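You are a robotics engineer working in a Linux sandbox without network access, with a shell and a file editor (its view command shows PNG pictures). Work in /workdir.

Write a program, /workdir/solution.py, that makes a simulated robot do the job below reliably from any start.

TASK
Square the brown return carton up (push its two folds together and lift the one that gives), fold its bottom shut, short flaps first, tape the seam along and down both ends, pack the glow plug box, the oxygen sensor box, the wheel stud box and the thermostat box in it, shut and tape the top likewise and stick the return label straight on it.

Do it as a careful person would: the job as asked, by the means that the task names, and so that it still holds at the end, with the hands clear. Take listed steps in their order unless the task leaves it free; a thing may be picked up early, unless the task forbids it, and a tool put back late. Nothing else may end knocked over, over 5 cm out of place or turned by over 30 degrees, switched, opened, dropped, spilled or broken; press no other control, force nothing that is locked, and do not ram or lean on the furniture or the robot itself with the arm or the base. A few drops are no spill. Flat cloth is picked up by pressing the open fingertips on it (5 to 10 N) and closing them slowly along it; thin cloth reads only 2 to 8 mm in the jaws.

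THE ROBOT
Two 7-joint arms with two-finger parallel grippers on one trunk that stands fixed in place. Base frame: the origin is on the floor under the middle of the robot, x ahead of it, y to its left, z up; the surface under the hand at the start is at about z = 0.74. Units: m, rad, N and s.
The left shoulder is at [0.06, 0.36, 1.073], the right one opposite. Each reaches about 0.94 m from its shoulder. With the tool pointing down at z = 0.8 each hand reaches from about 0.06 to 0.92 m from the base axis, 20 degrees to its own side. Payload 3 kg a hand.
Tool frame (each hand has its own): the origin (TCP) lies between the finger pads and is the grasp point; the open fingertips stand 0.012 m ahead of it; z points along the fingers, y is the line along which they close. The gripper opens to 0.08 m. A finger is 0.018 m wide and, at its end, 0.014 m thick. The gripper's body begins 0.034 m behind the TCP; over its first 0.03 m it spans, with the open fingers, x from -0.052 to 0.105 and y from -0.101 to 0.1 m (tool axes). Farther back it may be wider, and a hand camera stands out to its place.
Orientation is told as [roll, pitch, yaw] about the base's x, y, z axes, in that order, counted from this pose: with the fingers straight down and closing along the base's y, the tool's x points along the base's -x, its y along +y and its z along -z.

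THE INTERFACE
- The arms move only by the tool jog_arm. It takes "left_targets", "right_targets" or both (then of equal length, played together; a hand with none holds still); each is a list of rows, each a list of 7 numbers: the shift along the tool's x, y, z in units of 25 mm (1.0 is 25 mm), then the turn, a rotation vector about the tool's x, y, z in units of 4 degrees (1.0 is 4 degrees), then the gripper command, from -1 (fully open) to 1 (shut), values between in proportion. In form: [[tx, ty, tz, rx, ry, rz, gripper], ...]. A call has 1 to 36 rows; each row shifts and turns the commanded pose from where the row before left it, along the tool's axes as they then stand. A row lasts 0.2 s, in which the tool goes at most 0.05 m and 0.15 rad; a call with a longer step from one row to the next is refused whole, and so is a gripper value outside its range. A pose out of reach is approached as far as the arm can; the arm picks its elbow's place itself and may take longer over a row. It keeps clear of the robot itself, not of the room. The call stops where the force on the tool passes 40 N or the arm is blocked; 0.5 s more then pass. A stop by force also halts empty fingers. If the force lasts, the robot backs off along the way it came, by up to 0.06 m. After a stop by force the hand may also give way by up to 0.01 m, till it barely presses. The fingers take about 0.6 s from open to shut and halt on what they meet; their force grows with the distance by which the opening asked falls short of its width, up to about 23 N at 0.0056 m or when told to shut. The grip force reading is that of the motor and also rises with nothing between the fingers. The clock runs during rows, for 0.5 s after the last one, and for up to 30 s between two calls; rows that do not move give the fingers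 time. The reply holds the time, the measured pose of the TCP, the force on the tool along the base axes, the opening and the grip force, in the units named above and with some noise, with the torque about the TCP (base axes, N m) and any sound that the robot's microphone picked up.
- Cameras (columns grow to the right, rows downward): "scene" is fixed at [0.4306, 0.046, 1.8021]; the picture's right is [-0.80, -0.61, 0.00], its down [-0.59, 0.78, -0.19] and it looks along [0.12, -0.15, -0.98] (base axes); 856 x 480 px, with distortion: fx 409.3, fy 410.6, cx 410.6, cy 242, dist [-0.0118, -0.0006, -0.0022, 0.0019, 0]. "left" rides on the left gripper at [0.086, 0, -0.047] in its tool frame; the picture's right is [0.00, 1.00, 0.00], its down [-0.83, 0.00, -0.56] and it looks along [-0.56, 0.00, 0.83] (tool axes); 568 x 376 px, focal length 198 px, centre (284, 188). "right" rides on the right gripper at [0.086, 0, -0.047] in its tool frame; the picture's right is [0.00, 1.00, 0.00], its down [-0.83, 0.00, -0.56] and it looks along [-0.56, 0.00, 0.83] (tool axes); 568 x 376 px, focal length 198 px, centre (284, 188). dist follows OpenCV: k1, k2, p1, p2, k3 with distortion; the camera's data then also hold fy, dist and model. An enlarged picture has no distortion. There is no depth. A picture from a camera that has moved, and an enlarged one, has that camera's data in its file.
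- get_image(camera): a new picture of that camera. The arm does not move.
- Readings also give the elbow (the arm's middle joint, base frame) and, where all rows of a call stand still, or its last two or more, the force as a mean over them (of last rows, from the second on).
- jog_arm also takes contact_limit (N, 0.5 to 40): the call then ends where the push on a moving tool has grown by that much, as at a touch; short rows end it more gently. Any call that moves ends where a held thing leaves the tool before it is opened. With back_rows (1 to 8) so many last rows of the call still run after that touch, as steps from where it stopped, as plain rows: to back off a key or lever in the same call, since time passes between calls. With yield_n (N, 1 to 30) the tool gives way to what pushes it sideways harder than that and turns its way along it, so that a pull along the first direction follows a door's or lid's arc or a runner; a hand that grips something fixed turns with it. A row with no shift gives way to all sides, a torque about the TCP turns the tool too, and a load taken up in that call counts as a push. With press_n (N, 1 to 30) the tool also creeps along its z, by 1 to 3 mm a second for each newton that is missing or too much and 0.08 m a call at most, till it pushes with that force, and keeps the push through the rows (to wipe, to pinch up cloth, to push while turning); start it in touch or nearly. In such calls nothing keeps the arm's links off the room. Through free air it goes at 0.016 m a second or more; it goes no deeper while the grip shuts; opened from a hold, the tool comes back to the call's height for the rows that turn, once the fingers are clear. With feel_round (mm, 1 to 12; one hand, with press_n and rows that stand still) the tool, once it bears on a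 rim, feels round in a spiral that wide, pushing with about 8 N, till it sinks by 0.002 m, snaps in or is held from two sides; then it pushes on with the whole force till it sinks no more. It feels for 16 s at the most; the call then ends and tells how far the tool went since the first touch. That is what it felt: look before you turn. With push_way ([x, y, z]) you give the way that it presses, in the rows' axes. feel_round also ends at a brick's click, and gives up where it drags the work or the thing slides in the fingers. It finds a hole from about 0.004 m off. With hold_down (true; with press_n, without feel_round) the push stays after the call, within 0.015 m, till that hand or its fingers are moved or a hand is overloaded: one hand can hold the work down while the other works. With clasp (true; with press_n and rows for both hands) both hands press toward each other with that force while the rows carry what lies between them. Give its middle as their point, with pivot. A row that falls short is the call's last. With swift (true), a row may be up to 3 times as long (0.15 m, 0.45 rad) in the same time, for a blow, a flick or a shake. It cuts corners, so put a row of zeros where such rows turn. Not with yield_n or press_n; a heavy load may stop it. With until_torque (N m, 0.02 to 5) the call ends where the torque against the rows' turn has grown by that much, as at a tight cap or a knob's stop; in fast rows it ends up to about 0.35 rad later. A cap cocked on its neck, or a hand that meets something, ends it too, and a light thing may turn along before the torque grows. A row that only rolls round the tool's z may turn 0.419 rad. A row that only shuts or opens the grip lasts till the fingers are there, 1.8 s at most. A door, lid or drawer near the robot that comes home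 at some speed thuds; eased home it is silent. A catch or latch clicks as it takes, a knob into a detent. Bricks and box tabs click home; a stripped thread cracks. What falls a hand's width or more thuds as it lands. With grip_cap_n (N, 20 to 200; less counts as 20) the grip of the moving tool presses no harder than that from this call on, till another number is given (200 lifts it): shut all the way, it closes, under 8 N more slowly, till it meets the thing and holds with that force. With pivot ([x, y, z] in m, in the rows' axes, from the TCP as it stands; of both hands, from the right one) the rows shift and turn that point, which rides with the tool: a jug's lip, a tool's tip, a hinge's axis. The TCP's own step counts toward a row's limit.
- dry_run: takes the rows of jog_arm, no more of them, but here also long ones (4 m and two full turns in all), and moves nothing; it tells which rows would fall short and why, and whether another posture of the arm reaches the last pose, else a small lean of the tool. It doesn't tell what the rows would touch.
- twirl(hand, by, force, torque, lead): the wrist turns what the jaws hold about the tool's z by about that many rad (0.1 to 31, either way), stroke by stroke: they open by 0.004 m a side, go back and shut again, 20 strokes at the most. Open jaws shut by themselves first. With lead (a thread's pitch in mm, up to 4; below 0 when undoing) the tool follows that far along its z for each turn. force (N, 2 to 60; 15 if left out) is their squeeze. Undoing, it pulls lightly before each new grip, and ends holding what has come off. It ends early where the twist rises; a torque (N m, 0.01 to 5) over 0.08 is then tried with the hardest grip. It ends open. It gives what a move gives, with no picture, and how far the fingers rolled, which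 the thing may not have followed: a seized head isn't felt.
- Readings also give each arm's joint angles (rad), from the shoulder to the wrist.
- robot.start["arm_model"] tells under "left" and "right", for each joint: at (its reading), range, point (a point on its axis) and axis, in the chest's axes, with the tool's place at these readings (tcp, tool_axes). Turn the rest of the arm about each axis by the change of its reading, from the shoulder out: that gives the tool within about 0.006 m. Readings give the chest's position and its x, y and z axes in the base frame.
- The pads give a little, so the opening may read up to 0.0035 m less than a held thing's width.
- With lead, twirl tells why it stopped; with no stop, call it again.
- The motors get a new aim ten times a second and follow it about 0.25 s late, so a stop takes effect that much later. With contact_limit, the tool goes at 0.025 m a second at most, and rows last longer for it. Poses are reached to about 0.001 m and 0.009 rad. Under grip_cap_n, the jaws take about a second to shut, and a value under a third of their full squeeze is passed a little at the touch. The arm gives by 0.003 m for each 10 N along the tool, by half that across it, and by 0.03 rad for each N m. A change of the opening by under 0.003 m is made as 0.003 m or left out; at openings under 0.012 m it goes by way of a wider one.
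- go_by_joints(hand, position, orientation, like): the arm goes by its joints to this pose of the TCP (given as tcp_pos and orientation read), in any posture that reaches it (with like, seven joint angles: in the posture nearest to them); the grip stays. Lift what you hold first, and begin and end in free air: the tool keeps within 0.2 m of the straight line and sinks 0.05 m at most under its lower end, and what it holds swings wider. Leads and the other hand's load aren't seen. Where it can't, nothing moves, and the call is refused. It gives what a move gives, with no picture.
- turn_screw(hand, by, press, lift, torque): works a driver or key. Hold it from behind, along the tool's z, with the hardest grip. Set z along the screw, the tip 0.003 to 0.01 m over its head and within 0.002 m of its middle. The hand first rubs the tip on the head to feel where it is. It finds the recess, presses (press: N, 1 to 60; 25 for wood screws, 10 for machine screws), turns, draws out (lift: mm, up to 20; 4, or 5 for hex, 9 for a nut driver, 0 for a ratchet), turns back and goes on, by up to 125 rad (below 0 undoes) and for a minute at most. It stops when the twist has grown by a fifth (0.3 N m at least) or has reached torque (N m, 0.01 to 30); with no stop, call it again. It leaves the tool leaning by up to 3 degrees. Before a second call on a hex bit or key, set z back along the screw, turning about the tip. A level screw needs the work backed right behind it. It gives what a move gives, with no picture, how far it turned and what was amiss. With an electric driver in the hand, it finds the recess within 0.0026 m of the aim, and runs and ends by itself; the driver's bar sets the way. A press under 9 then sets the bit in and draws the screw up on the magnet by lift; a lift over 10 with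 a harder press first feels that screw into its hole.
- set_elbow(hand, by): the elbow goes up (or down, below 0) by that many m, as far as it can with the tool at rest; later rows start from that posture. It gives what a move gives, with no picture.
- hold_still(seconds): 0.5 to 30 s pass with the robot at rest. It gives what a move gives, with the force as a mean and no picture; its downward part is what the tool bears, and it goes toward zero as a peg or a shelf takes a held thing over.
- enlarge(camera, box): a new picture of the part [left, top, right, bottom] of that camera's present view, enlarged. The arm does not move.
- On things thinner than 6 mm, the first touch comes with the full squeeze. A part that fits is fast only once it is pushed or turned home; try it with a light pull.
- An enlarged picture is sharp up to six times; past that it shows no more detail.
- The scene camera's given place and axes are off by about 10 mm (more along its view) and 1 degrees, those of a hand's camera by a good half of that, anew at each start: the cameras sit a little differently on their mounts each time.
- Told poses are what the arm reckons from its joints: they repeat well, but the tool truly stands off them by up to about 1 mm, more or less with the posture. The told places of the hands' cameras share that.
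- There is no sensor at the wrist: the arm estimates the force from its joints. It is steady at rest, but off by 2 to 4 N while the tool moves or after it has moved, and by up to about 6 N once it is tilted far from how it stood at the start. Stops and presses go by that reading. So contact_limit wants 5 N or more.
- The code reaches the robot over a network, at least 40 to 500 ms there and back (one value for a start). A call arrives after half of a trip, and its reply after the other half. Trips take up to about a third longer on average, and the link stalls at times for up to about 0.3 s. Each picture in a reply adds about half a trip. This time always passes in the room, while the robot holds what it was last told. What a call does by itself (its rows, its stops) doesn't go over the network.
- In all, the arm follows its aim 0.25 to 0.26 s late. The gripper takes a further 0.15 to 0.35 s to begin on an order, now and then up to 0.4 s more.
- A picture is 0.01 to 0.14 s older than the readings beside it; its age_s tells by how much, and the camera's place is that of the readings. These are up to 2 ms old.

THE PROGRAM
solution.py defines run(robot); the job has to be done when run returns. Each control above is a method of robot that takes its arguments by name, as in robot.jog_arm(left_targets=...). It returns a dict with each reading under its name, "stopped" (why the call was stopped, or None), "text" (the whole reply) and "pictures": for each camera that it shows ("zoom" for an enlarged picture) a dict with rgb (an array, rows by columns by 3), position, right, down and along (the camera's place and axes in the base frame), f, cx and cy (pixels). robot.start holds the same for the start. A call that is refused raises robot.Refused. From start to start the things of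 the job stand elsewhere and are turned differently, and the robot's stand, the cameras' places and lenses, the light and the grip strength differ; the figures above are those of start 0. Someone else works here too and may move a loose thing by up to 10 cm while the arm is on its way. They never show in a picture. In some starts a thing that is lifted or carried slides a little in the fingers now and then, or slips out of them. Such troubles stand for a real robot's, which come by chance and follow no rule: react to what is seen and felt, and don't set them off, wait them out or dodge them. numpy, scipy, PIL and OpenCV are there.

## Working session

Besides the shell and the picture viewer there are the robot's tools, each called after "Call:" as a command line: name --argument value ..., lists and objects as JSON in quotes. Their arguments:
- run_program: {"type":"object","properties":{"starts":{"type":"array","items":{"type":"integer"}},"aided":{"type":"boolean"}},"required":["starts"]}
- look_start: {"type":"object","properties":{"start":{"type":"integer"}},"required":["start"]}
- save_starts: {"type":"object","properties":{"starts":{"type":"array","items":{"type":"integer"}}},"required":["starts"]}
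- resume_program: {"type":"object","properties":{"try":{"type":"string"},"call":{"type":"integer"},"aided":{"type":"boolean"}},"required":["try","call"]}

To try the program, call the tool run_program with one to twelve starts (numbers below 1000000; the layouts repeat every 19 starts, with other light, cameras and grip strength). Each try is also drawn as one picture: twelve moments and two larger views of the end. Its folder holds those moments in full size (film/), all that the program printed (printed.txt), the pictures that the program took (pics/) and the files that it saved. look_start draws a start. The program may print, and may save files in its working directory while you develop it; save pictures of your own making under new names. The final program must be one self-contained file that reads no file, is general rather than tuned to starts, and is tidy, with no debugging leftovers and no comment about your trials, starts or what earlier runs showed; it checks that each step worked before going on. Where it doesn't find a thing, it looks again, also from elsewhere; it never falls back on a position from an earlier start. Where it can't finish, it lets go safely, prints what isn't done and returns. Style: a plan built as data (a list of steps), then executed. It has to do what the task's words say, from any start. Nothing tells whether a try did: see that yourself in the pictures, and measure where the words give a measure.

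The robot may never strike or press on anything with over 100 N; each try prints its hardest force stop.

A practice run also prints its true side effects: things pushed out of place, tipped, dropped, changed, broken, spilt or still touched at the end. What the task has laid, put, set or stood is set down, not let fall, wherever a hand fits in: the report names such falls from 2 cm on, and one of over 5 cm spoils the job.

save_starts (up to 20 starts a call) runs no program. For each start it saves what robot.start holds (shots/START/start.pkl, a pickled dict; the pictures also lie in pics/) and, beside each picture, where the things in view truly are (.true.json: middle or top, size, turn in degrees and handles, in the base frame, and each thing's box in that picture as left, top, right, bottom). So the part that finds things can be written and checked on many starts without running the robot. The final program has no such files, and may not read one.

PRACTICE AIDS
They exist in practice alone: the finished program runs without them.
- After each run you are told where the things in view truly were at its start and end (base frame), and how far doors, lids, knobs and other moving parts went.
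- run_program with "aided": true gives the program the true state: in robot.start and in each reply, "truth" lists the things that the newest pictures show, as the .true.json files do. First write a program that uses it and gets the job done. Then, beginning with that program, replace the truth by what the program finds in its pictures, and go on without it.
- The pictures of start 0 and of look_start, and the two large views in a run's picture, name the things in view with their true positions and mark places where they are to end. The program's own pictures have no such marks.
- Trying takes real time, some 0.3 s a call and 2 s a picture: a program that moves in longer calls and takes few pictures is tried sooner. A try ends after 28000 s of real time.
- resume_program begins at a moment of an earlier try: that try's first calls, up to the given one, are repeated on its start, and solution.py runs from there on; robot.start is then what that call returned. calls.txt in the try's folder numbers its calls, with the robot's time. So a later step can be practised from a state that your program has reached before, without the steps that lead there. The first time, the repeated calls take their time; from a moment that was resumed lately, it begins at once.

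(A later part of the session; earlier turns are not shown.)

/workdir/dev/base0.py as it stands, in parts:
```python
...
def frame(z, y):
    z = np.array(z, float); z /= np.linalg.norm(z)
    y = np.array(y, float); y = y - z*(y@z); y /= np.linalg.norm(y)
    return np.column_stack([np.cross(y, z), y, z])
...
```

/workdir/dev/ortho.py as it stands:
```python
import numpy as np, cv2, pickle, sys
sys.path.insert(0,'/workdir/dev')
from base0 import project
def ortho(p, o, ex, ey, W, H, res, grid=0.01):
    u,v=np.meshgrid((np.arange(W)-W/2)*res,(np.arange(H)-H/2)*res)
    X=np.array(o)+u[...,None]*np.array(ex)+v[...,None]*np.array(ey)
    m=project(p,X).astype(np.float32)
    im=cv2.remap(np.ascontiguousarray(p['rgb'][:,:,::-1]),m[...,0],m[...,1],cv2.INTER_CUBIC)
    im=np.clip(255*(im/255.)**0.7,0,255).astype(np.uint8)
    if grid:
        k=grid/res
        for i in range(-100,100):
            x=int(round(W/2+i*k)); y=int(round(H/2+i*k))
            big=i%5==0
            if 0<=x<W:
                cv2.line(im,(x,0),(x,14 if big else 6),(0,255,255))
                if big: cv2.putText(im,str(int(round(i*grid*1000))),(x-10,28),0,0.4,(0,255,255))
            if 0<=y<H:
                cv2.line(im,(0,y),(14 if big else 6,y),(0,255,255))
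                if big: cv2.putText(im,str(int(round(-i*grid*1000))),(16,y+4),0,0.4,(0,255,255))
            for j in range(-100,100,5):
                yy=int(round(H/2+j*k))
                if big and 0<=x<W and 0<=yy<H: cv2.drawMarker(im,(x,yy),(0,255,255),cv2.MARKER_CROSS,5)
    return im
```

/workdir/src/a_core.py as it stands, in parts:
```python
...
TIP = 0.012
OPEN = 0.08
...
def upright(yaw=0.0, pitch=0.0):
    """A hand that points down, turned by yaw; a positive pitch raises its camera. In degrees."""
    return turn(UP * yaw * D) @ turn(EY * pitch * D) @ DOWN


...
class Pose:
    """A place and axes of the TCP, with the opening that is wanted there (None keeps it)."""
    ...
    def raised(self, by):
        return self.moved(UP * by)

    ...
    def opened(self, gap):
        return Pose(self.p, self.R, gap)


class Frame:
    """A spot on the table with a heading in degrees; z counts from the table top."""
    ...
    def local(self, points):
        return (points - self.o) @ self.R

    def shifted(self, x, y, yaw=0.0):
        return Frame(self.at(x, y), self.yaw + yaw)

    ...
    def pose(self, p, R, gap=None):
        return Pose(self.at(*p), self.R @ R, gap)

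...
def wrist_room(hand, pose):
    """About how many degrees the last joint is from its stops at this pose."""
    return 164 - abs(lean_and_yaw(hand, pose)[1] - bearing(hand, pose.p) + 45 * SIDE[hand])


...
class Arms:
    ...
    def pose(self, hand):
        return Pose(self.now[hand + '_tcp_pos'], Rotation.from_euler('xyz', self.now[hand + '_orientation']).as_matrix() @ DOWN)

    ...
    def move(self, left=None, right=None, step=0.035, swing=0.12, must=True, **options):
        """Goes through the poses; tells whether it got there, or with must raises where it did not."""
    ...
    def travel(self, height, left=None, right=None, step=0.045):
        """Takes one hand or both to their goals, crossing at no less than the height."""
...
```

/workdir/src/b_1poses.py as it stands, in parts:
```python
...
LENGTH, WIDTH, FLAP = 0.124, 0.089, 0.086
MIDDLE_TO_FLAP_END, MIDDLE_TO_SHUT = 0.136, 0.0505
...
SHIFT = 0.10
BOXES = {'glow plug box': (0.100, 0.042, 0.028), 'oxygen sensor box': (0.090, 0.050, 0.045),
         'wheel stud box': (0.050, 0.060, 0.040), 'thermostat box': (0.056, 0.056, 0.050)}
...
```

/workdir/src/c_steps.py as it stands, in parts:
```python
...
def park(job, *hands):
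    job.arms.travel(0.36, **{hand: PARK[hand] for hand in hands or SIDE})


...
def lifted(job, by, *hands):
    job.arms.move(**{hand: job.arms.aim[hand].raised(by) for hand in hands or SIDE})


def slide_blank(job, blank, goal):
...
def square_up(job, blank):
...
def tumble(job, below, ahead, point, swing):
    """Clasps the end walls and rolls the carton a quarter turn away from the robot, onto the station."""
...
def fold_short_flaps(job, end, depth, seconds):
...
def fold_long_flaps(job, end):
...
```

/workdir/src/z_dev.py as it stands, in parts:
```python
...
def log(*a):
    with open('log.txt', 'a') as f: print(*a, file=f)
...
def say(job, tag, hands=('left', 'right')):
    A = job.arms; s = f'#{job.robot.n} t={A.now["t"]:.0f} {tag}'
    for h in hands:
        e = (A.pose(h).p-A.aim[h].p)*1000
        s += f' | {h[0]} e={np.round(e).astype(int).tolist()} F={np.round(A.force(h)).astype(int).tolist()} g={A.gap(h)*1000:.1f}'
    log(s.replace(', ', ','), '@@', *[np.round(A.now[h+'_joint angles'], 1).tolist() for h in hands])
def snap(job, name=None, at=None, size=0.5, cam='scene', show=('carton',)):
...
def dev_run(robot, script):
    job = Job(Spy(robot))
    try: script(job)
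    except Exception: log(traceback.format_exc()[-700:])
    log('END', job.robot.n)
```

```bash
cd /workdir/src; cat c_steps.py z_dev.py t1.py; cat ../dev/L ../dev/M
```

```text
# ---------------------------------------------------------------- the steps

def park(job, *hands):
    job.arms.travel(0.36, **{hand: PARK[hand] for hand in hands or SIDE})


def both(make, values):
    return {hand: [make(hand, v) for v in values] for hand in SIDE}


def lifted(job, by, *hands):
    job.arms.move(**{hand: job.arms.aim[hand].raised(by) for hand in hands or SIDE})


def slide_blank(job, blank, goal):
    arms = job.arms
    def on(hand, frame, z):
        return edge_pose(frame, hand, 0.01 if hand == 'left' else -0.19, z + 0.0025, 8)
    arms.travel(0.18, **{hand: on(hand, blank, 0.03) for hand in SIDE})
    arms.move(**{hand: on(hand, blank, 0.004) for hand in SIDE}, step=0.008)
    say(job, 'press')
    arms.move(**both(lambda hand, k: on(hand, blank.toward(goal, k), 0.004), (0.25, 0.5, 0.75, 1)), step=0.012, swing=0.04)
    say(job, 'slid')
    lifted(job, 0.06)


def square_up(job, blank):
    arms = job.arms
    left, right = squaring_poses(blank, 2, -0.008)
    arms.travel(0.08, left=left.raised(0.03), right=right.raised(0.03))
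    arms.move(left, right.at_height(0.014), step=0.01)
    for stages, step in ((((2, 0.015), (3, 0.015), (4, 0.015), (6, 0.012), (8, 0.009), (12, 0.006), (16, 0.004), (22, 0.003), (30, 0.002)), 0.004),
                         (((40, 0.001), (50, 0), (60, 0), (70, 0), (80, 0), (88, 0, 0.01), (95, 0, 0.012)), 0.01)):
        arms.move(*map(list, zip(*(squaring_poses(blank, *stage) for stage in stages))), step=step)
        say(job, 'raised'); snap(job)
    for press in (-0.03, -0.008, -0.004, -0.001, 0.002, 0.005):
        arms.move(right=hook_pose(blank, 95, press), step=0.004)
        say(job, f'hook{press}')
        if arms.force('right')[2] > 8:
            break
    away = arms.aim['left'].moved(blank.R @ [0, 0.05, 0.05])
    arms.move(left=[away, away.moved(blank.R @ [0, 0.17, 0.15])], step=0.025)
    arms.move(right=[hook_pose(blank, angle, press) for angle in (105, 115, 125, 135, 143, 150)], step=0.012)
    say(job, 'over'); snap(job)
    arms.wait(6)
    arms.move(right=[hook_pose(blank, angle, press - 0.003) for angle in (140, 125, 115, 105, 95)] + [hook_pose(blank, 85, -0.012)], step=0.015)
    arms.move(right=arms.aim['right'].moved(blank.R @ [0, -0.06, 0.03]))
    job.carton = blank.shifted(0, -SHIFT)


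def tumble(job, below, ahead, point, swing):
    """Clasps the end walls and rolls the carton a quarter turn away from the robot, onto the station."""
    arms, start = job.arms, job.carton
    def at(hand, angle, off, lift=0.0):
        x, _, z = turn(EY * angle * D) @ [point[0], 0, point[1]] + UP * (below * cos(angle) + ahead * sin(angle) + lift)
        return clasp_pose(start.toward(job.station, angle / 90), hand, x, z, swing + angle, off)
    arms.travel(0.24, **{hand: at(hand, 0, 0.04, 0.06) for hand in SIDE})
    arms.move(**both(lambda hand, off: at(hand, 0, off), (0.025,)))
    arms.move(**both(lambda hand, off: at(hand, 0, off), (0.004, -0.004)), step=0.005)
    say(job, 'clasp'); snap(job)
    arms.move(**both(lambda hand, angle: at(hand, angle, -0.004, 0.005), range(0, 91, 15)), step=0.012, swing=0.07)
    say(job, 'rolled'); snap(job)
    arms.move(**both(lambda hand, lift: at(hand, 90, -0.004, lift), (-0.002,)), step=0.003)
    say(job, 'down')
    arms.move(**both(lambda hand, off: at(hand, 90, off, -0.001), (0.003, 0.012)), step=0.005)
    arms.move(**both(lambda hand, lift: at(hand, 90, 0.05, lift), (0.05,)))
    job.carton = job.station
    snap(job)


def fold_short_flaps(job, end, depth, seconds):
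    arms, rim = job.arms, RIM[end]
    def at(hand, angle):
        return flap_pose(job.carton, hand, 'short', rim, angle, np.interp(angle, [0, 90, 130], [0.055, 0.042, 0.036]), 28)
    arms.travel(rim + 0.14, **{hand: at(hand, -25).raised(0.06) for hand in SIDE})
    arms.move(**both(at, (-25,)), step=0.025)
    arms.move(**both(at, (-10, 5, 20, 40, 60, 75, 90, 102, (102 + depth) / 2, depth)), step=0.01)
    say(job, 'short'); snap(job)
    arms.wait(seconds)
    arms.move(**both(at, (depth - 15, 95, 75, 55)), step=0.01)
    arms.move(**{hand: at(hand, 55).moved(job.carton.R @ [0, 0.03 * side, 0.09]) for hand, side in SIDE.items()})
    snap(job)


def fold_long_flaps(job, end):
    arms, rim = job.arms, RIM[end]
    def at(hand, angle):
        return long_flap_pose(job.carton, hand, rim, angle)
    arms.travel(rim + 0.15, **{hand: at(hand, -25).raised(0.06) for hand in SIDE})
    arms.move(**both(at, (-25,)), step=0.025)
    arms.move(**both(at, (-10, 5, 20, 40, 60, 75, 90)), step=0.01)
    say(job, 'long'); snap(job)
    arms.wait(8)
    arms.move(**both(at, (70, 45, 35)), step=0.012)
    lifted(job, 0.07)
    snap(job)


def take_gun(job, gun):
    arms = job.arms
    grasp = gun.pose(HANDLE + UP * 0.029, GUN_GRASP, 0.056)
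    arms.travel(0.22, right=grasp.raised(0.05))
    arms.move(right=grasp, step=0.012)
    arms.move(right=grasp.opened(0.0))
    arms.move(right=grasp.opened(0.0).raised(0.03), step=0.008)
    say(job, 'gun', ['right'])
    arms.move(right=grasp.opened(0.0).raised(0.25), step=0.025)
    job.gun_grasp = grasp


def tape(job, end):
    arms, carton, rim = job.arms, job.carton, RIM[end]
    top, wall = rim + ROLLER_RADIUS, LENGTH + ROLLER_RADIUS
    def roll(*way, step=0.006):
        arms.move(right=[gun_pose(carton, *w) for w in way], step=step, swing=0.07)
        say(job, f'{np.round(way[-1], 3).tolist()} rips={arms.heard.count("rip")}', ['right'])
    arms.travel(rim + 0.13, left=seam_pose(carton, rim + 0.08))
    arms.move(left=seam_pose(carton, rim - 0.007), step=0.008)
    say(job, 'hold', ['left']); snap(job)
    arms.swing_to('right', gun_pose(carton, -0.20, 0.24, -30), TAPING_POSTURE)
    snap(job, show=('gun',)); log('RESUME', job.robot.n)
    roll((-wall - 0.03, rim + 0.02, -50), (-wall - 0.012, rim - 0.042, -50), step=0.02)
    roll((-wall + 0.006, rim - 0.042, -50), step=0.004)
    roll((-wall + 0.006, rim - 0.006, -50))
    roll((-wall - 0.003, rim + 0.002, -50), (-wall + 0.004, top + 0.004, -25), (-0.117, top + 0.004, 10))
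    roll((-0.117, top - 0.005, 10), (-0.01, top - 0.005, 10))
    arms.move(left=seam_pose(carton, rim + 0.04), step=0.012)
    arms.travel(0.0, left=PARK['left'].moved([0.15, -0.1, 0.05]))
    snap(job)
    roll((0.117, top - 0.005, 10))
    roll((0.120, top + 0.004, 10), (wall - 0.002, top + 0.002, 40), (wall + 0.005, rim + 0.002, 70))
    log('RESUME', job.robot.n)
    pin = carton.tips([0.04, 0.02, rim], upright(180), OPEN)
    arms.travel(rim + 0.24, left=pin.raised(0.02))
    arms.move(left=pin.raised(-0.006), step=0.006)
    say(job, 'pin', ['left'])
    roll((wall + 0.003, rim - 0.008, 70), (wall - 0.006, rim - 0.010, 70), step=0.004)
    roll((wall - 0.006, rim - 0.045, 70))
    log('RESUME', job.robot.n)
    roll((wall + 0.02, rim - 0.045, 70), (wall + 0.12, rim - 0.02, 70), step=0.012)
    snap(job, end + '_taped', carton.at(0, 0, rim), 0.45)
    arms.move(left=pin.raised(0.24), step=0.03)
    park(job, 'left')
    roll((wall + 0.08, rim + 0.10, 45), (0.0, rim + 0.10, 10), (-0.20, 0.24, -30), step=0.035)


def put_gun_back(job):
    arms, grasp = job.arms, job.gun_grasp
    arms.swing_to('right', grasp.raised(0.25))
    arms.move(right=grasp.opened(0.0).raised(0.02), step=0.025)
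    arms.move(right=grasp.opened(0.0), step=0.004)
    say(job, 'gun down', ['right'])
    arms.move(right=grasp)
    arms.move(right=grasp.raised(0.12))
    snap(job, show=('gun',))


def splay(job):
    arms = job.arms
    def at(hand, angle):
        return splay_pose(job.carton, hand, angle)
    arms.travel(0.25, **{hand: at(hand, 15).raised(0.06) for hand in SIDE})
    arms.move(**both(at, (15,)), step=0.02)
    arms.move(**both(at, (0, -15, -30, -45, -60, -72)), step=0.01)
    say(job, 'splay'); snap(job)
    arms.wait(2)
    arms.move(**both(at, (-55, -35, -20)), step=0.012)
    lifted(job, 0.08)
    snap(job)


class Job:
    def __init__(self, robot):
        self.robot = robot
        self.arms = Arms(robot)
        self.station = self.carton = self.gun_grasp = None


# ---------------------------------------------------------------- DEV
import pickle, traceback
def log(*a):
    with open('log.txt', 'a') as f: print(*a, file=f)
class Spy:
    """Counts calls, logs moves."""
    def __init__(s, robot): s._r = robot; s.n = 0; s.Refused = robot.Refused; s.start = robot.start; s.truth = {}; s.k = 0; s.note(robot.start)
    def note(s, o):
        for t in o.get('truth') or []: s.truth[t['name'].replace('brown return ', '')] = t
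    def __getattr__(s, name):
        def call(**kw):
            try: o = getattr(s._r, name)(**kw)
            except s.Refused as e: log('   REFUSED', name, str(e)[:200]); raise
            s.n += 1; s.note(o); s.last = o
            extra = [l for l in o['text'].split('\n') if l and not l.startswith(('t:', 'left_', 'right_', 'chest', 'stops so', 'left joints allow', 'right joints allow', 'every row'))]
            if extra and name not in ('get_image', 'enlarge'): log(f'#{s.n}   !{name}', ' | '.join(extra)[:260])
            return o
        return call
def say(job, tag, hands=('left', 'right')):
    A = job.arms; s = f'#{job.robot.n} t={A.now["t"]:.0f} {tag}'
    for h in hands:
        e = (A.pose(h).p-A.aim[h].p)*1000
        s += f' | {h[0]} e={np.round(e).astype(int).tolist()} F={np.round(A.force(h)).astype(int).tolist()} g={A.gap(h)*1000:.1f}'
    log(s.replace(', ', ','), '@@', *[np.round(A.now[h+'_joint angles'], 1).tolist() for h in hands])
def snap(job, name=None, at=None, size=0.5, cam='scene', show=('carton',)):
    R = job.robot
    o = R.get_image(camera=cam); p = o['pictures'][cam]; T = o.get('truth') or []
    if at is not None and name:
        d = at-p['position']; z = d@p['along']; u, v = p['cx']+p['f']*(d@p['right'])/z, p['cy']+p['f']*(d@p['down'])/z; half = p['f']*size/2/z; H, W = p['rgb'].shape[:2]
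        p = R.enlarge(camera=cam, box=[int(x) for x in (max(0, u-half*W/H), max(0, v-half), min(W, u+half*W/H), min(H, v+half))])['pictures']['zoom']
    if name: cv2.imwrite(name+'.png', p['rgb'][:, :, ::-1] if cam == 'scene' else p['rgb'][::-1, ::-1, ::-1])
    s = []
    for t in T:
        n = t['name']
        if not any(w in n for w in show) or 'inside' in n: continue
        if 'now' in t:
            if abs(t['now']) > 2.5 and not n.endswith(('back wall', 'right wall')): s.append(''.join(w[0] for w in n.split()[3:])+'=%.0f' % t['now'])
        else:
            c = np.array(t['centre']); c = job.carton.local(c) if getattr(job, 'carton', None) else c
            s.append(f"{n.replace('brown return ', '').split()[0]}={np.round(c*1000).astype(int).tolist()}/{t['yaw']:.0f}/{t['tilt']}")
    log(f'#{R.n}   S', name or '', ' '.join(sorted(s)).replace(', ', ','))
def dev_run(robot, script):
    job = Job(Spy(robot))
    try: script(job)
    except Exception: log(traceback.format_exc()[-700:])
    log('END', job.robot.n)
def tframe(job, name, dyaw=0):
    t = job.robot.truth[name]; return Frame(t['centre'], t['yaw']+dyaw)
def shift_box(job, name, xy):
    A = job.arms; f = tframe(job, name); h = BOXES[name][2]
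    g = f.pose([0, 0, h-0.005], upright(0 if wrist_room('left', f.pose([0, 0, 0], upright())) > 60 else 180), OPEN)
    A.travel(0.15, left=g.raised(0.06)); A.move(left=g, step=0.02); A.move(left=g.opened(0))
    to = Pose([*xy, g.p[2]+0.001], upright(), 0)
    A.travel(0.13, left=to.raised(0.02)); A.move(left=to, step=0.008); A.move(left=to.opened(OPEN)); lifted(job, 0.08, 'left')
def script(job):
    job.station = Frame([0.595, -0.175], 10)
    shift_box(job, 'wheel stud box', (0.56, 0.30)); shift_box(job, 'glow plug box', (0.68, 0.14))
    blank = tframe(job, 'carton', 90); goal = job.station.shifted(0.0, 0.04)
    slide_blank(job, blank, goal); job.carton = goal; snap(job, show=('carton', 'box'))
    square_up(job, goal); snap(job)
    log('RESUME', job.robot.n)
    tumble(job, WIDTH, MIDDLE_TO_FLAP_END, (0, 0.015), -45)
    log('RESUME', job.robot.n)
    fold_short_flaps(job, 'bottom', 150, 10)
    fold_long_flaps(job, 'bottom')
    park(job, 'right')
    log('RESUME', job.robot.n)
def run(robot): dev_run(robot, script)
#!/bin/bash
# show the newest run's log (short form); L -v for long
d=$(ls -d /workdir/runs/*/ | tail -1)
if [ "$1" = "-v" ]; then cat $d/log.txt; else sed 's/ @@.*//' $d/log.txt; fi
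#!/bin/bash
# montage of the newest run: M cols width names...
rm -f /workdir/view/a.png; d=$(ls -d /workdir/runs/*/ | tail -1); c=$1; w=$2; shift 2; cd $d
fs=""; for n in "$@"; do fs="$fs $n.png"; done
/workdir/dev/mont.py /workdir/view/a.png $c $w $fs
```

View /workdir/start0/pics/000_scene.png

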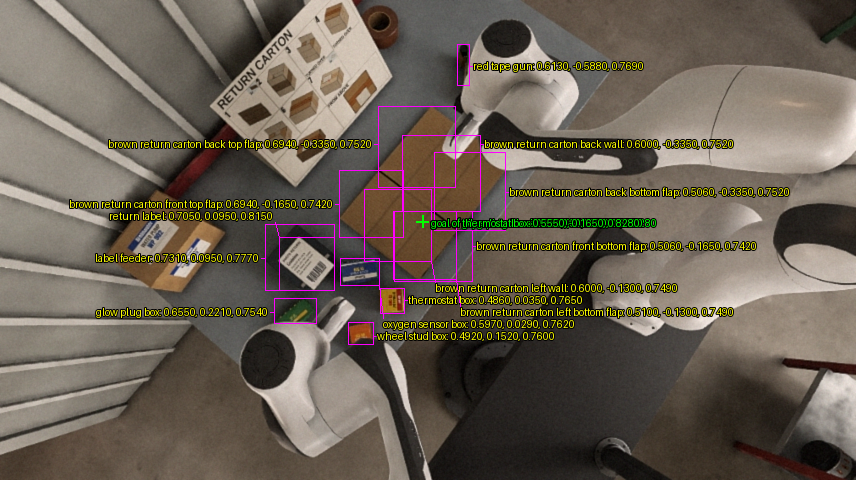

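```bash
cd /workdir; cat dev/layouts.py | head -40; ls shots/12 shots/12/pics; python3 - <<'E'
import json
for t in json.load(open('shots/12/pics/000_scene.true.json'))['things']:
    print({k:v for k,v in t.items() if k not in('box',)})
E
```

```text
import json,glob,numpy as np,cv2,pickle,sys
sys.path.insert(0,'/workdir/dev')
from ortho import ortho
tiles=[]; res=0.0036
for s in range(19):
    T={}
    for f in glob.glob(f'/workdir/shots/{s}/pics/*.true.json'):
        for t in json.load(open(f))['things']: T[t['name']]=t
    p=pickle.load(open(f'/workdir/shots/{s}/start.pkl','rb'))['pictures']['scene']
    W,H=390,260
    u,v=np.meshgrid(np.arange(W),np.arange(H)); X=np.stack([1.15-v*res,0.55-u*res,np.full(u.shape,0.74)],-1)
    d=X-p['position']; x=d@p['right']/(d@p['along']); y=d@p['down']/(d@p['along'])
    im=cv2.remap(p['rgb'][:,:,::-1],(p['cx']+p['f']*x).astype('f4'),(p['cy']+p.get('fy',p['f'])*y).astype('f4'),cv2.INTER_LINEAR)
    im=np.clip(im*1.5,0,255).astype(np.uint8).copy()
    def P(x,y): return (int((0.55-y)/res),int((1.15-x)/res))
    for x in (0.4,0.6,0.8):
        for y in (0.2,0,-0.2,-0.4,-0.6): cv2.circle(im,P(x,y),2,(255,0,255),-1)
    cv2.putText(im,str(s),(5,20),0,0.7,(0,255,255),2)
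    tiles.append(im)
tiles.append(np.full_like(im,255))
cv2.imwrite('/workdir/view/a.png',np.vstack([np.hstack(tiles[i:i+5]) for i in range(0,20,5)]))
shots/12:
pics
start.pkl

shots/12/pics:
000_left.json
000_left.png
000_left.true.json
000_right.json
000_right.png
000_right.true.json
000_scene.json
000_scene.png
000_scene.true.json
{'name': 'brown return carton', 'centre': [0.596, -0.26, 0.742], 'size': [0.24, 0.101, 0.004], 'yaw': -98.0, 'tilt': 0, 'foot_top_z': [0.74, 0.743]}
{'name': 'glow plug box', 'centre': [0.579, 0.056, 0.754], 'size': [0.1, 0.042, 0.028], 'yaw': -21.0, 'tilt': 0, 'foot_top_z': [0.74, 0.768]}
{'name': 'brown return carton inside', 'top': [0.552, -0.253, 0.828], 'size': [0.228, 0.158], 'yaw': -98.0}
{'name': 'oxygen sensor box', 'centre': [0.533, 0.187, 0.762], 'size': [0.09, 0.05, 0.045], 'yaw': 28.0, 'tilt': 0, 'foot_top_z': [0.74, 0.785]}
{'name': 'wheel stud box', 'centre': [0.679, -0.04, 0.76], 'size': [0.05, 0.06, 0.04], 'yaw': 98.0, 'tilt': 0, 'foot_top_z': [0.74, 0.78]}
{'name': 'thermostat box', 'centre': [0.667, 0.234, 0.765], 'size': [0.056, 0.056, 0.05], 'yaw': -20.0, 'tilt': 0, 'foot_top_z': [0.74, 0.79]}
{'name': 'return label', 'centre': [0.792, 0.004, 0.815], 'size': [0.076, 0.114, 0.0], 'yaw': -116.0, 'tilt': 0, 'foot_top_z': [0.814, 0.816]}
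{'name': 'brown return carton left wall', 'centre': [0.601, -0.225, 0.749], 'moves': 'turns', 'axis': [-0.99, 0.15, 0.0], 'pivot': [0.589, -0.309, 0.75], 'now': 2.0, 'shut_open': [90.0, 0.0]}
{'name': 'brown return carton left bottom flap', 'centre': [0.512, -0.212, 0.749], 'handles': [[0.474, -0.234, 0.75]], 'moves': 'turns', 'axis': [-0.15, -0.99, 0.03], 'pivot': [0.555, -0.218, 0.749], 'now': 0.0, 'shut_open': [90.0, 0.0]}
{'name': 'brown return carton front bottom flap', 'centre': [0.503, -0.246, 0.742], 'handles': [[0.475, -0.202, 0.742]], 'moves': 'turns', 'axis': [0.15, 0.99, 0.0], 'pivot': [0.546, -0.252, 0.742], 'now': 0.0, 'shut_open': [90.0, 0.0]}
{'name': 'brown return carton back wall', 'centre': [0.571, -0.428, 0.752], 'moves': 'turns', 'axis': [-0.99, 0.15, 0.0], 'pivot': [0.554, -0.547, 0.75], 'now': 178.0, 'shut_open': [90.0, 0.0]}
{'name': 'brown return carton back bottom flap', 'centre': [0.479, -0.414, 0.752], 'handles': [[0.438, -0.448, 0.752]], 'moves': 'turns', 'axis': [-0.15, -0.99, 0.0], 'pivot': [0.521, -0.421, 0.752], 'now': 0.0, 'shut_open': [90.0, 0.0]}
{'name': 'brown return carton left top flap', 'centre': [0.69, -0.238, 0.749], 'handles': [[0.725, -0.243, 0.749]], 'moves': 'turns', 'axis': [0.15, 0.99, -0.03], 'pivot': [0.648, -0.232, 0.749], 'now': 0.0, 'shut_open': [90.0, 0.0]}
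{'name': 'brown return carton front top flap', 'centre': [0.689, -0.274, 0.742], 'handles': [[0.723, -0.279, 0.742]], 'moves': 'turns', 'axis': [-0.15, -0.99, 0.0], 'pivot': [0.646, -0.267, 0.742], 'now': 0.0, 'shut_open': [90.0, 0.0]}
{'name': 'brown return carton back top flap', 'centre': [0.664, -0.442, 0.752], 'handles': [[0.699, -0.447, 0.752]], 'moves': 'turns', 'axis': [0.15, 0.99, 0.0], 'pivot': [0.621, -0.435, 0.752], 'now': 0.0, 'shut_open': [90.0, 0.0]}
{'name': 'label feeder', 'centre': [0.815, -0.007, 0.777], 'size': [0.12, 0.118, 0.075], 'yaw': -116.0, 'tilt': 0, 'foot_top_z': [0.74, 0.815]}
```

```bash
cd /workdir/src; cat > b_2room.py <<'E'
# ---------------------------------------------------------------- room for the hands

def lattice(xs, ys, zs):
    return np.stack(np.meshgrid(xs, ys, zs), -1).reshape(-1, 3)


PALM = np.vstack([lattice([-0.022, 0.022], np.linspace(-0.101, 0.101, 11), [-0.034, -0.06, -0.09]),
                  lattice([-0.056, -0.04], [-0.03, 0, 0.03], [-0.046, -0.085]),
                  lattice([0.045, 0.072, 0.09, 0.111], [-0.022, 0, 0.022], [-0.049, -0.086]),
                  lattice([-0.045, 0, 0.045], [-0.045, 0, 0.045], [-0.12, -0.16, -0.2])])


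def hand_points(pose):
    """Points on the outside of a hand."""
    half = pose.gap / 2
    fingers = [lattice([-0.009, 0.009], [-half - thick, half + thick], [z]) for z, thick in ((TIP, 0.014), (-0.008, 0.018), (-0.025, 0.026))]
    return np.vstack([PALM] + fingers) @ pose.R.T + pose.p


class Block:
    """Something box-shaped that stands on the table."""

    def __init__(self, frame, size):
        self.frame, self.size = frame, np.array(size, float)

    def distance(self, points):
        """How far the nearest of the points is from it; below 0 when one is inside."""
        out = np.abs(self.frame.local(points)) - self.size * [0.5, 0.5, 1]
        return (np.linalg.norm(np.maximum(out, 0), axis=1) + np.minimum(out.max(axis=1), 0)).min()

    def outline(self):
        """Points round its foot."""
        grid = lattice(np.linspace(-0.5, 0.5, 9), np.linspace(-0.5, 0.5, 9), [0])
        return (grid[np.abs(grid).max(axis=1) > 0.49] * self.size) @ self.frame.R.T + self.frame.o

    def gap_to(self, other):
        return min(self.distance(other.outline()), other.distance(self.outline()))


def clearance(poses, blocks):
    """The least room that the hand has at any of the poses."""
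    points = np.vstack([hand_points(pose) for pose in poses])
    return min((block.distance(points) for block in blocks), default=1.0)

E
cat > t1.py <<'E'
def tframe(job, name, dyaw=0):
    t = job.robot.truth[name]; return Frame(t['centre'], t['yaw']+dyaw)
def tblocks(job, but=None):
    return [Block(tframe(job, n), job.robot.truth[n]['size']) for n in [*BOXES, 'label feeder'] if n != but and n in job.robot.truth]
def shift_box(job, name, xy, yaw=0):
    A = job.arms; f = tframe(job, name); size = BOXES[name]; h = size[2]
    opts = [f.pose([0, 0, h-0.005], upright(a), OPEN) for a in (0, 90, 180, 270) if size[1 if a % 180 == 0 else 0] < 0.07]
    opts = [g for g in opts if wrist_room('left', g) > 20]
    g = max(opts, key=lambda g: min(0.03, clearance([g], tblocks(job, name))) + wrist_room('left', g)*1e-5)
    log(name, 'room', clearance([g], tblocks(job, name)))
    A.travel(0.15, left=g.raised(0.06)); A.move(left=g, step=0.02); A.move(left=g.opened(0))
    to = Pose([*xy, g.p[2]+0.001], upright(yaw), 0)
    A.travel(0.13, left=to.raised(0.02)); A.move(left=to, step=0.008); A.move(left=to.opened(OPEN)); lifted(job, 0.08, 'left')
def script(job):
    job.station = Frame([0.595, -0.175], 10)
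    shift_box(job, 'wheel stud box', (0.56, 0.30)); shift_box(job, 'glow plug box', (0.68, 0.14))
    blank = tframe(job, 'carton', 90); goal = job.station.shifted(0.0, 0.04)
    slide_blank(job, blank, goal); job.carton = goal; snap(job, show=('carton', 'box'))
    square_up(job, goal); snap(job)
    log('RESUME', job.robot.n)
    tumble(job, WIDTH, MIDDLE_TO_FLAP_END, (0, 0.015), -45)
    log('RESUME', job.robot.n)
    fold_short_flaps(job, 'bottom', 150, 10)
    fold_long_flaps(job, 'bottom')
    park(job, 'right')
    log('RESUME', job.robot.n)
def run(robot): dev_run(robot, script)
E
./B t1.py
```

```text
(no output)
```

Call:
run_program --starts '[12]' --aided true

```text
start 12: the program ran to its end; ended at 28 s after 16 calls; force stops 0; side effects: pr glow was dropped, not set down; glow plug box was let fall 6 cm into its place; picture: runs/035_start12/film.png
truly, at the start (base frame, m): brown return carton middle [0.596, -0.26, 0.742], turned -98.0 degrees; glow plug box middle [0.579, 0.056, 0.754], turned -21.0 degrees; brown return carton inside top [0.552, -0.253, 0.828], turned -98.0 degrees; oxygen sensor box middle [0.533, 0.187, 0.762], turned 28.0 degrees; wheel stud box middle [0.679, -0.04, 0.76], turned 98.0 degrees; thermostat box middle [0.667, 0.234, 0.765], turned -20.0 degrees; return label middle [0.792, 0.004, 0.815], turned -116.0 degrees; brown return carton left wall middle [0.601, -0.225, 0.749], turned to 2.0 degrees (shut 90.0, open 0.0); brown return carton left bottom flap middle [0.512, -0.212, 0.749], turned to 0.0 degrees (shut 90.0, open 0.0); brown return carton front bottom flap middle [0.503, -0.246, 0.742], turned to 0.0 degrees (shut 90.0, open 0.0); brown return carton back wall middle [0.571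, -0.428, 0.752], turned to 178.0 degrees (shut 90.0, open 0.0); brown return carton back bottom flap middle [0.479, -0.414, 0.752], turned to 0.0 degrees (shut 90.0, open 0.0); brown return carton left top flap middle [0.69, -0.238, 0.749], turned to 0.0 degrees (shut 90.0, open 0.0); brown return carton front top flap middle [0.689, -0.274, 0.742], turned to 0.0 degrees (shut 90.0, open 0.0); brown return carton back top flap middle [0.664, -0.442, 0.752], turned to 0.0 degrees (shut 90.0, open 0.0); label feeder middle [0.815, -0.007, 0.777], turned -116.0 degrees
truly, at the end (base frame, m): brown return carton middle [0.596, -0.26, 0.742], turned -98.0 degrees; glow plug box middle [0.577, 0.054, 0.754], turned -22.0 degrees; brown return carton inside top [0.552, -0.253, 0.828], turned -98.0 degrees; oxygen sensor box middle [0.533, 0.187, 0.762], turned 28.0 degrees; wheel stud box middle [0.559, 0.298, 0.76], turned -90.0 degrees; thermostat box middle [0.667, 0.234, 0.765], turned -20.0 degrees; return label middle [0.792, 0.004, 0.815], turned -116.0 degrees; label feeder middle [0.815, -0.007, 0.777], turned -116.0 degrees; brown return carton left wall middle [0.601, -0.225, 0.749], turned to 2.0 degrees (shut 90.0, open 0.0); brown return carton left bottom flap middle [0.512, -0.212, 0.749], turned to 0.0 degrees (shut 90.0, open 0.0); brown return carton front bottom flap middle [0.503, -0.246, 0.742], turned to 0.0 degrees (shut 90.0, open 0.0); brown return carton back wall middle [0.571, -0.428, 0.752], turned to 178.0 degrees (shut 90.0, open 0.0); brown return carton back bottom flap middle [0.479, -0.414, 0.752], turned to 0.0 degrees (shut 90.0, open 0.0); brown return carton left top flap middle [0.69, -0.238, 0.749], turned to 0.0 degrees (shut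 90.0, open 0.0); brown return carton front top flap middle [0.689, -0.274, 0.742], turned to 0.0 degrees (shut 90.0, open 0.0); brown return carton back top flap middle [0.664, -0.442, 0.752], turned to 0.0 degrees (shut 90.0, open 0.0)
truly, parts that move: brown return carton left wall turns from 90 (shut) to 0 (open) degrees: 2 at the start, 2 to 2 on the way, 2 at the end; brown return carton left bottom flap turns from 90 (shut) to 0 (open) degrees: 0 at the start, 0 to 0 on the way, 0 at the end; brown return carton front bottom flap turns from 90 (shut) to 0 (open) degrees: 0 at the start, 0 to 0 on the way, 0 at the end; brown return carton back wall turns from 90 (shut) to 0 (open) degrees: 178 at the start, 178 to 178 on the way, 178 at the end; brown return carton back bottom flap turns from 90 (shut) to 0 (open) degrees: 0 at the start, 0 to 0 on the way, 0 at the end; brown return carton left top flap turns from 90 (shut) to 0 (open) degrees: 0 at the start, 0 to 0 on the way, 0 at the end; brown return carton front top flap turns from 90 (shut) to 0 (open) degrees: 0 at the start, 0 to 0 on the way, 0 at the end; brown return carton back top flap turns from 90 (shut) to 0 (open) degrees: 0 at the start, 0 to 0 on the way, 0 at the end
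```

```bash
/workdir/dev/L
```

```text
wheel stud box room 0.009000000000000077
glow plug box room 0.031751216370173654
#16   !jog_arm stopped in row 5 (left hand): the held thing left the tool; the commanded pose is now the measured one
 0.14))
                                                    ~~~~~~~~~^^^^^^^^^^^^^^^^^^^^^^^^^^^^^^^^^^^^
  File "solution.py", line 603, in shift_box
    A.travel(0.13, left=to.raised(0.02)); A.move(left=to, step=0.008); A.move(left=to.opened(OPEN)); lifted(job, 0.08, 'left')
    ~~~~~~~~^^^^^^^^^^^^^^^^^^^^^^^^^^^^
  File "solution.py", line 218, in travel
    return self.move(**ways, step=step, swing=0.14)
           ~~~~~~~~~^^^^^^^^^^^^^^^^^^^^^^^^^^^^^^^
  File "solution.py", line 185, in move
    raise Trouble('a move was cut short: ' + why)
<run_path>.Trouble: a move was cut short: stopped in row 5 (left hand): the held thing left the tool; the commanded pose is now the measured one

END 16
```

```bash
cd /workdir/runs/035_start12; ls . film; cut -c1-260 calls.txt | tail -8; cat printed.txt | head
```

```text
.:
calls.txt
film
film.png
log.txt
pics
printed.txt
solution.py

film:
00_0s.png
01_0s.png
02_7s.png
03_7s.png
04_7s.png
05_17s.png
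06_17s.png
07_24s.png
08_24s.png
09_24s.png
10_28s.png
11_28s.png
9 19.7 s jog_arm
10 21.1 s jog_arm
11 21.2 s dry_run
12 24.0 s jog_arm
13 25.1 s jog_arm
14 26.7 s jog_arm
15 26.8 s dry_run
16 28.2 s jog_arm
```

View /workdir/runs/035_start12/film.png

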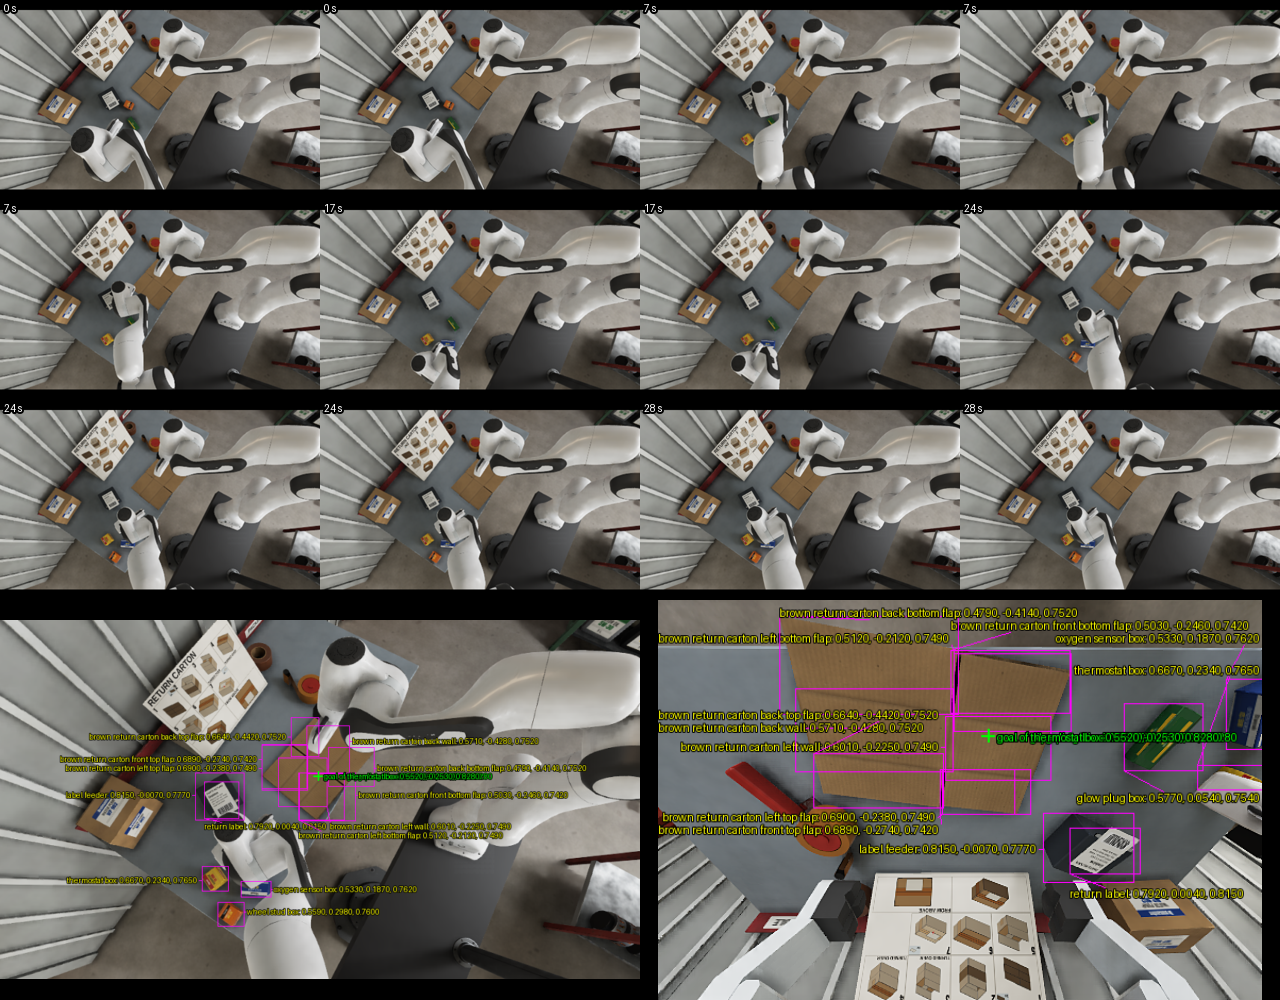

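```bash
cd /workdir/src; python3 - <<'E'
s=open('t1.py').read()
s=s.replace("def shift_box(job, name, xy, yaw=0):\n", "def shift_box(job, name, xy, yaw=0):\n    for k in range(3):\n        try: return shift_box1(job, name, xy, yaw)\n        except Trouble as e:\n            log('retry', e); job.arms.move(left=job.arms.aim['left'].opened(OPEN)); snap(job, show=('box',), cam='left')\ndef shift_box1(job, name, xy, yaw=0):\n")
s=s.replace("A.move(left=g.opened(0))\n","A.move(left=g.opened(0)); say(job,'grip',['left'])\n")
open('t1.py','w').write(s)
E
./B t1.py
```

```text
(no output)
```

Call:
run_program --starts '[12]' --aided true

```text
start 12: the program ran to its end; ended at 78 s after 48 calls; force stops 1, the hardest at 40 N; side effects: pr carton back is still touched; picture: runs/036_start12/film.png
truly, at the start (base frame, m): brown return carton middle [0.596, -0.26, 0.742], turned -98.0 degrees; glow plug box middle [0.579, 0.056, 0.754], turned -21.0 degrees; brown return carton inside top [0.552, -0.253, 0.828], turned -98.0 degrees; oxygen sensor box middle [0.533, 0.187, 0.762], turned 28.0 degrees; wheel stud box middle [0.679, -0.04, 0.76], turned 98.0 degrees; thermostat box middle [0.667, 0.234, 0.765], turned -20.0 degrees; return label middle [0.792, 0.004, 0.815], turned -116.0 degrees; brown return carton left wall middle [0.601, -0.225, 0.749], turned to 2.0 degrees (shut 90.0, open 0.0); brown return carton left bottom flap middle [0.512, -0.212, 0.749], turned to 0.0 degrees (shut 90.0, open 0.0); brown return carton front bottom flap middle [0.503, -0.246, 0.742], turned to 0.0 degrees (shut 90.0, open 0.0); brown return carton back wall middle [0.571, -0.428, 0.752], turned to 178.0 degrees (shut 90.0, open 0.0); brown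 return carton back bottom flap middle [0.479, -0.414, 0.752], turned to 0.0 degrees (shut 90.0, open 0.0); brown return carton left top flap middle [0.69, -0.238, 0.749], turned to 0.0 degrees (shut 90.0, open 0.0); brown return carton front top flap middle [0.689, -0.274, 0.742], turned to 0.0 degrees (shut 90.0, open 0.0); brown return carton back top flap middle [0.664, -0.442, 0.752], turned to 0.0 degrees (shut 90.0, open 0.0); label feeder middle [0.815, -0.007, 0.777], turned -116.0 degrees
truly, at the end (base frame, m): brown return carton middle [0.61, -0.239, 0.742], turned -80.0 degrees; glow plug box middle [0.68, 0.139, 0.754], turned 0.0 degrees; brown return carton inside top [0.566, -0.247, 0.828], turned -80.0 degrees; oxygen sensor box middle [0.533, 0.187, 0.762], turned 28.0 degrees; wheel stud box middle [0.56, 0.299, 0.76], turned -90.0 degrees; thermostat box middle [0.667, 0.239, 0.765], turned -18.0 degrees; return label middle [0.792, 0.004, 0.815], turned -116.0 degrees; brown return carton right wall middle [0.62, -0.3, 0.805], turned to 135.0 degrees (shut 90.0, open 0.0); brown return carton right bottom flap middle [0.532, -0.315, 0.805], turned to -0.0 degrees (shut 90.0, open 0.0); brown return carton right top flap middle [0.709, -0.284, 0.805], turned to -0.0 degrees (shut 90.0, open 0.0); brown return carton front bottom flap middle [0.517, -0.256, 0.742], turned to 0.0 degrees (shut 90.0, open 0.0); brown return carton front top flap middle [0.702, -0.223, 0.742], turned to 0.1 degrees (shut 90.0, open 0.0); brown return carton back wall middle [0.589, -0.121, 0.866], turned to 45.0 degrees (shut 90.0, open 0.0); brown return carton back bottom flap middle [0.496, -0.137, 0.866], turned to 0.0 degrees (shut 90.0, open 0.0); brown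 return carton back top flap middle [0.681, -0.105, 0.866], turned to 0.0 degrees (shut 90.0, open 0.0); brown return carton left wall middle [0.578, -0.061, 0.802], turned to 135.0 degrees (shut 90.0, open 0.0)
truly, parts that move: brown return carton left wall turns from 90 (shut) to 0 (open) degrees: 2 at the start, 2 to 135 on the way, 135 at the end; brown return carton left bottom flap turns from 90 (shut) to 0 (open) degrees: 0 at the start, 0 to 0 on the way, 0 at the end; brown return carton front bottom flap turns from 90 (shut) to 0 (open) degrees: 0 at the start, 0 to 0 on the way, 0 at the end; brown return carton back wall turns from 90 (shut) to 0 (open) degrees: 178 at the start, 45 to 178 on the way, 45 at the end; brown return carton back bottom flap turns from 90 (shut) to 0 (open) degrees: 0 at the start, 0 to 0 on the way, 0 at the end; brown return carton left top flap turns from 90 (shut) to 0 (open) degrees: 0 at the start, 0 to 0 on the way, 0 at the end; brown return carton front top flap turns from 90 (shut) to 0 (open) degrees: 0 at the start, 0 to 0.1 on the way, 0.1 at the end; brown return carton back top flap turns from 90 (shut) to 0 (open) degrees: 0 at the start, 0 to 0 on the way, 0 at the end
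```

```bash
/workdir/dev/L
```

```text
wheel stud box room 0.009000000000000077
#5 t=10 grip | l e=[-1,0,-1] F=[1,-1,0] g=49.3
#7   !jog_arm stopped in row 4 (left hand): the held thing left the tool; the commanded pose is now the measured one
retry a move was cut short: stopped in row 4 (left hand): the held thing left the tool; the commanded pose is now the measured one
#9   S  glow=[579,56,754]/-21/0 oxygen=[533,187,762]/28/0 thermostat=[667,234,765]/-20/0 wheel=[680,-41,760]/98/0
wheel stud box room 0.009000000000000077
#13 t=18 grip | l e=[0,0,0] F=[0,0,-1] g=49.3
glow plug box room 0.031751216370173654
#22 t=34 grip | l e=[0,0,0] F=[0,-2,-1] g=41.1
#30 t=47 press | l e=[1,0,7] F=[-4,2,11] g=0.0 | r e=[0,-1,8] F=[-6,3,17] g=0.0
#31 t=50 slid | l e=[1,-3,6] F=[0,-6,9] g=0.0 | r e=[2,-4,9] F=[-3,-5,17] g=0.0
#33   S  carton=[0,0,2]/-80/0 glow=[138,254,14]/0/0 oxygen=[2,327,22]/28/0 thermostat=[143,355,25]/-18/0 wheel=[48,433,20]/-90/0
#37 t=61 raised | l e=[0,3,-1] F=[0,6,1] g=0.0 | r e=[0,-2,1] F=[0,-5,-2] g=0.0
#38   S  carton=[1,-17,4]/-80/1 lw=28
#39 t=65 raised | l e=[1,1,0] F=[-1,4,2] g=0.0 | r e=[0,-3,1] F=[3,-5,-2] g=0.0
#40   S  carton=[2,-95,25]/-80/11 lw=81
#41 t=67 hook-0.03 | l e=[1,1,0] F=[-1,4,2] g=0.0 | r e=[0,-2,1] F=[0,-3,0] g=0.0
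#42 t=69 hook-0.008 | l e=[1,1,0] F=[-1,3,1] g=0.0 | r e=[0,-3,0] F=[0,-5,0] g=0.0
#43 t=70 hook-0.004 | l e=[1,2,0] F=[-1,3,2] g=0.0 | r e=[0,-2,0] F=[0,-4,-1] g=0.0
#44 t=70 hook-0.001 | l e=[1,1,0] F=[-1,3,2] g=0.0 | r e=[0,-2,0] F=[1,-4,0] g=0.0
#45 t=71 hook0.002 | l e=[1,1,0] F=[-1,2,1] g=0.0 | r e=[0,-2,2] F=[0,-4,3] g=0.0
#46 t=72 hook0.005 | l e=[0,1,0] F=[0,2,1] g=0.0 | r e=[0,-2,4] F=[-1,-3,8] g=0.0
#48   !jog_arm stopped in row 10 (right hand): the force on the tool passed its limit at 40 N (the readings are from after the stop); the commanded pose is now the measured one
try: script(job)
         ~~~~~~^^^^^
  File "solution.py", line 614, in script
    square_up(job, goal); snap(job)
    ~~~~~~~~~^^^^^^^^^^^
  File "solution.py", line 409, in square_up
    arms.move(right=[hook_pose(blank, angle, press) for angle in (105, 115, 125, 135, 143, 150)], step=0.012)
    ~~~~~~~~~^^^^^^^^^^^^^^^^^^^^^^^^^^^^^^^^^^^^^^^^^^^^^^^^^^^^^^^^^^^^^^^^^^^^^^^^^^^^^^^^^^^^^^^^^^^^^^^^
  File "solution.py", line 185, in move
    raise Trouble('a move was cut short: ' + why)
<run_path>.Trouble: a move was cut short: stopped in row 10 (right hand): the force on the tool passed its limit at 40 N (the readings are from after the stop); the commanded pose is now the measured one

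END 48
```

```bash
cd /workdir/src; python3 - <<'E'
s=open('c_steps.py').read()
s=s.replace("for angle in (105, 115, 125, 135, 143, 150)]","for angle in (105, 115, 125, 132)]").replace("for angle in (140, 125, 115, 105, 95)]","for angle in (125, 115, 105, 95)]")
s=s.replace("job.carton = blank.shifted(0, -SHIFT)","job.carton = blank.shifted(0, -SHIFT - 0.02)")
open('c_steps.py','w').write(s)
s=open('t1.py').read()
a=s.index("    shift_box(job, 'wheel"); b=s.index("    square_up")
s=s[:a]+"    goal = job.station.shifted(0.0, 0.04); job.carton = goal\n"+s[b:]
open('t2.py','w').write(s)
E
./B t2.py
```

```text
(no output)
```

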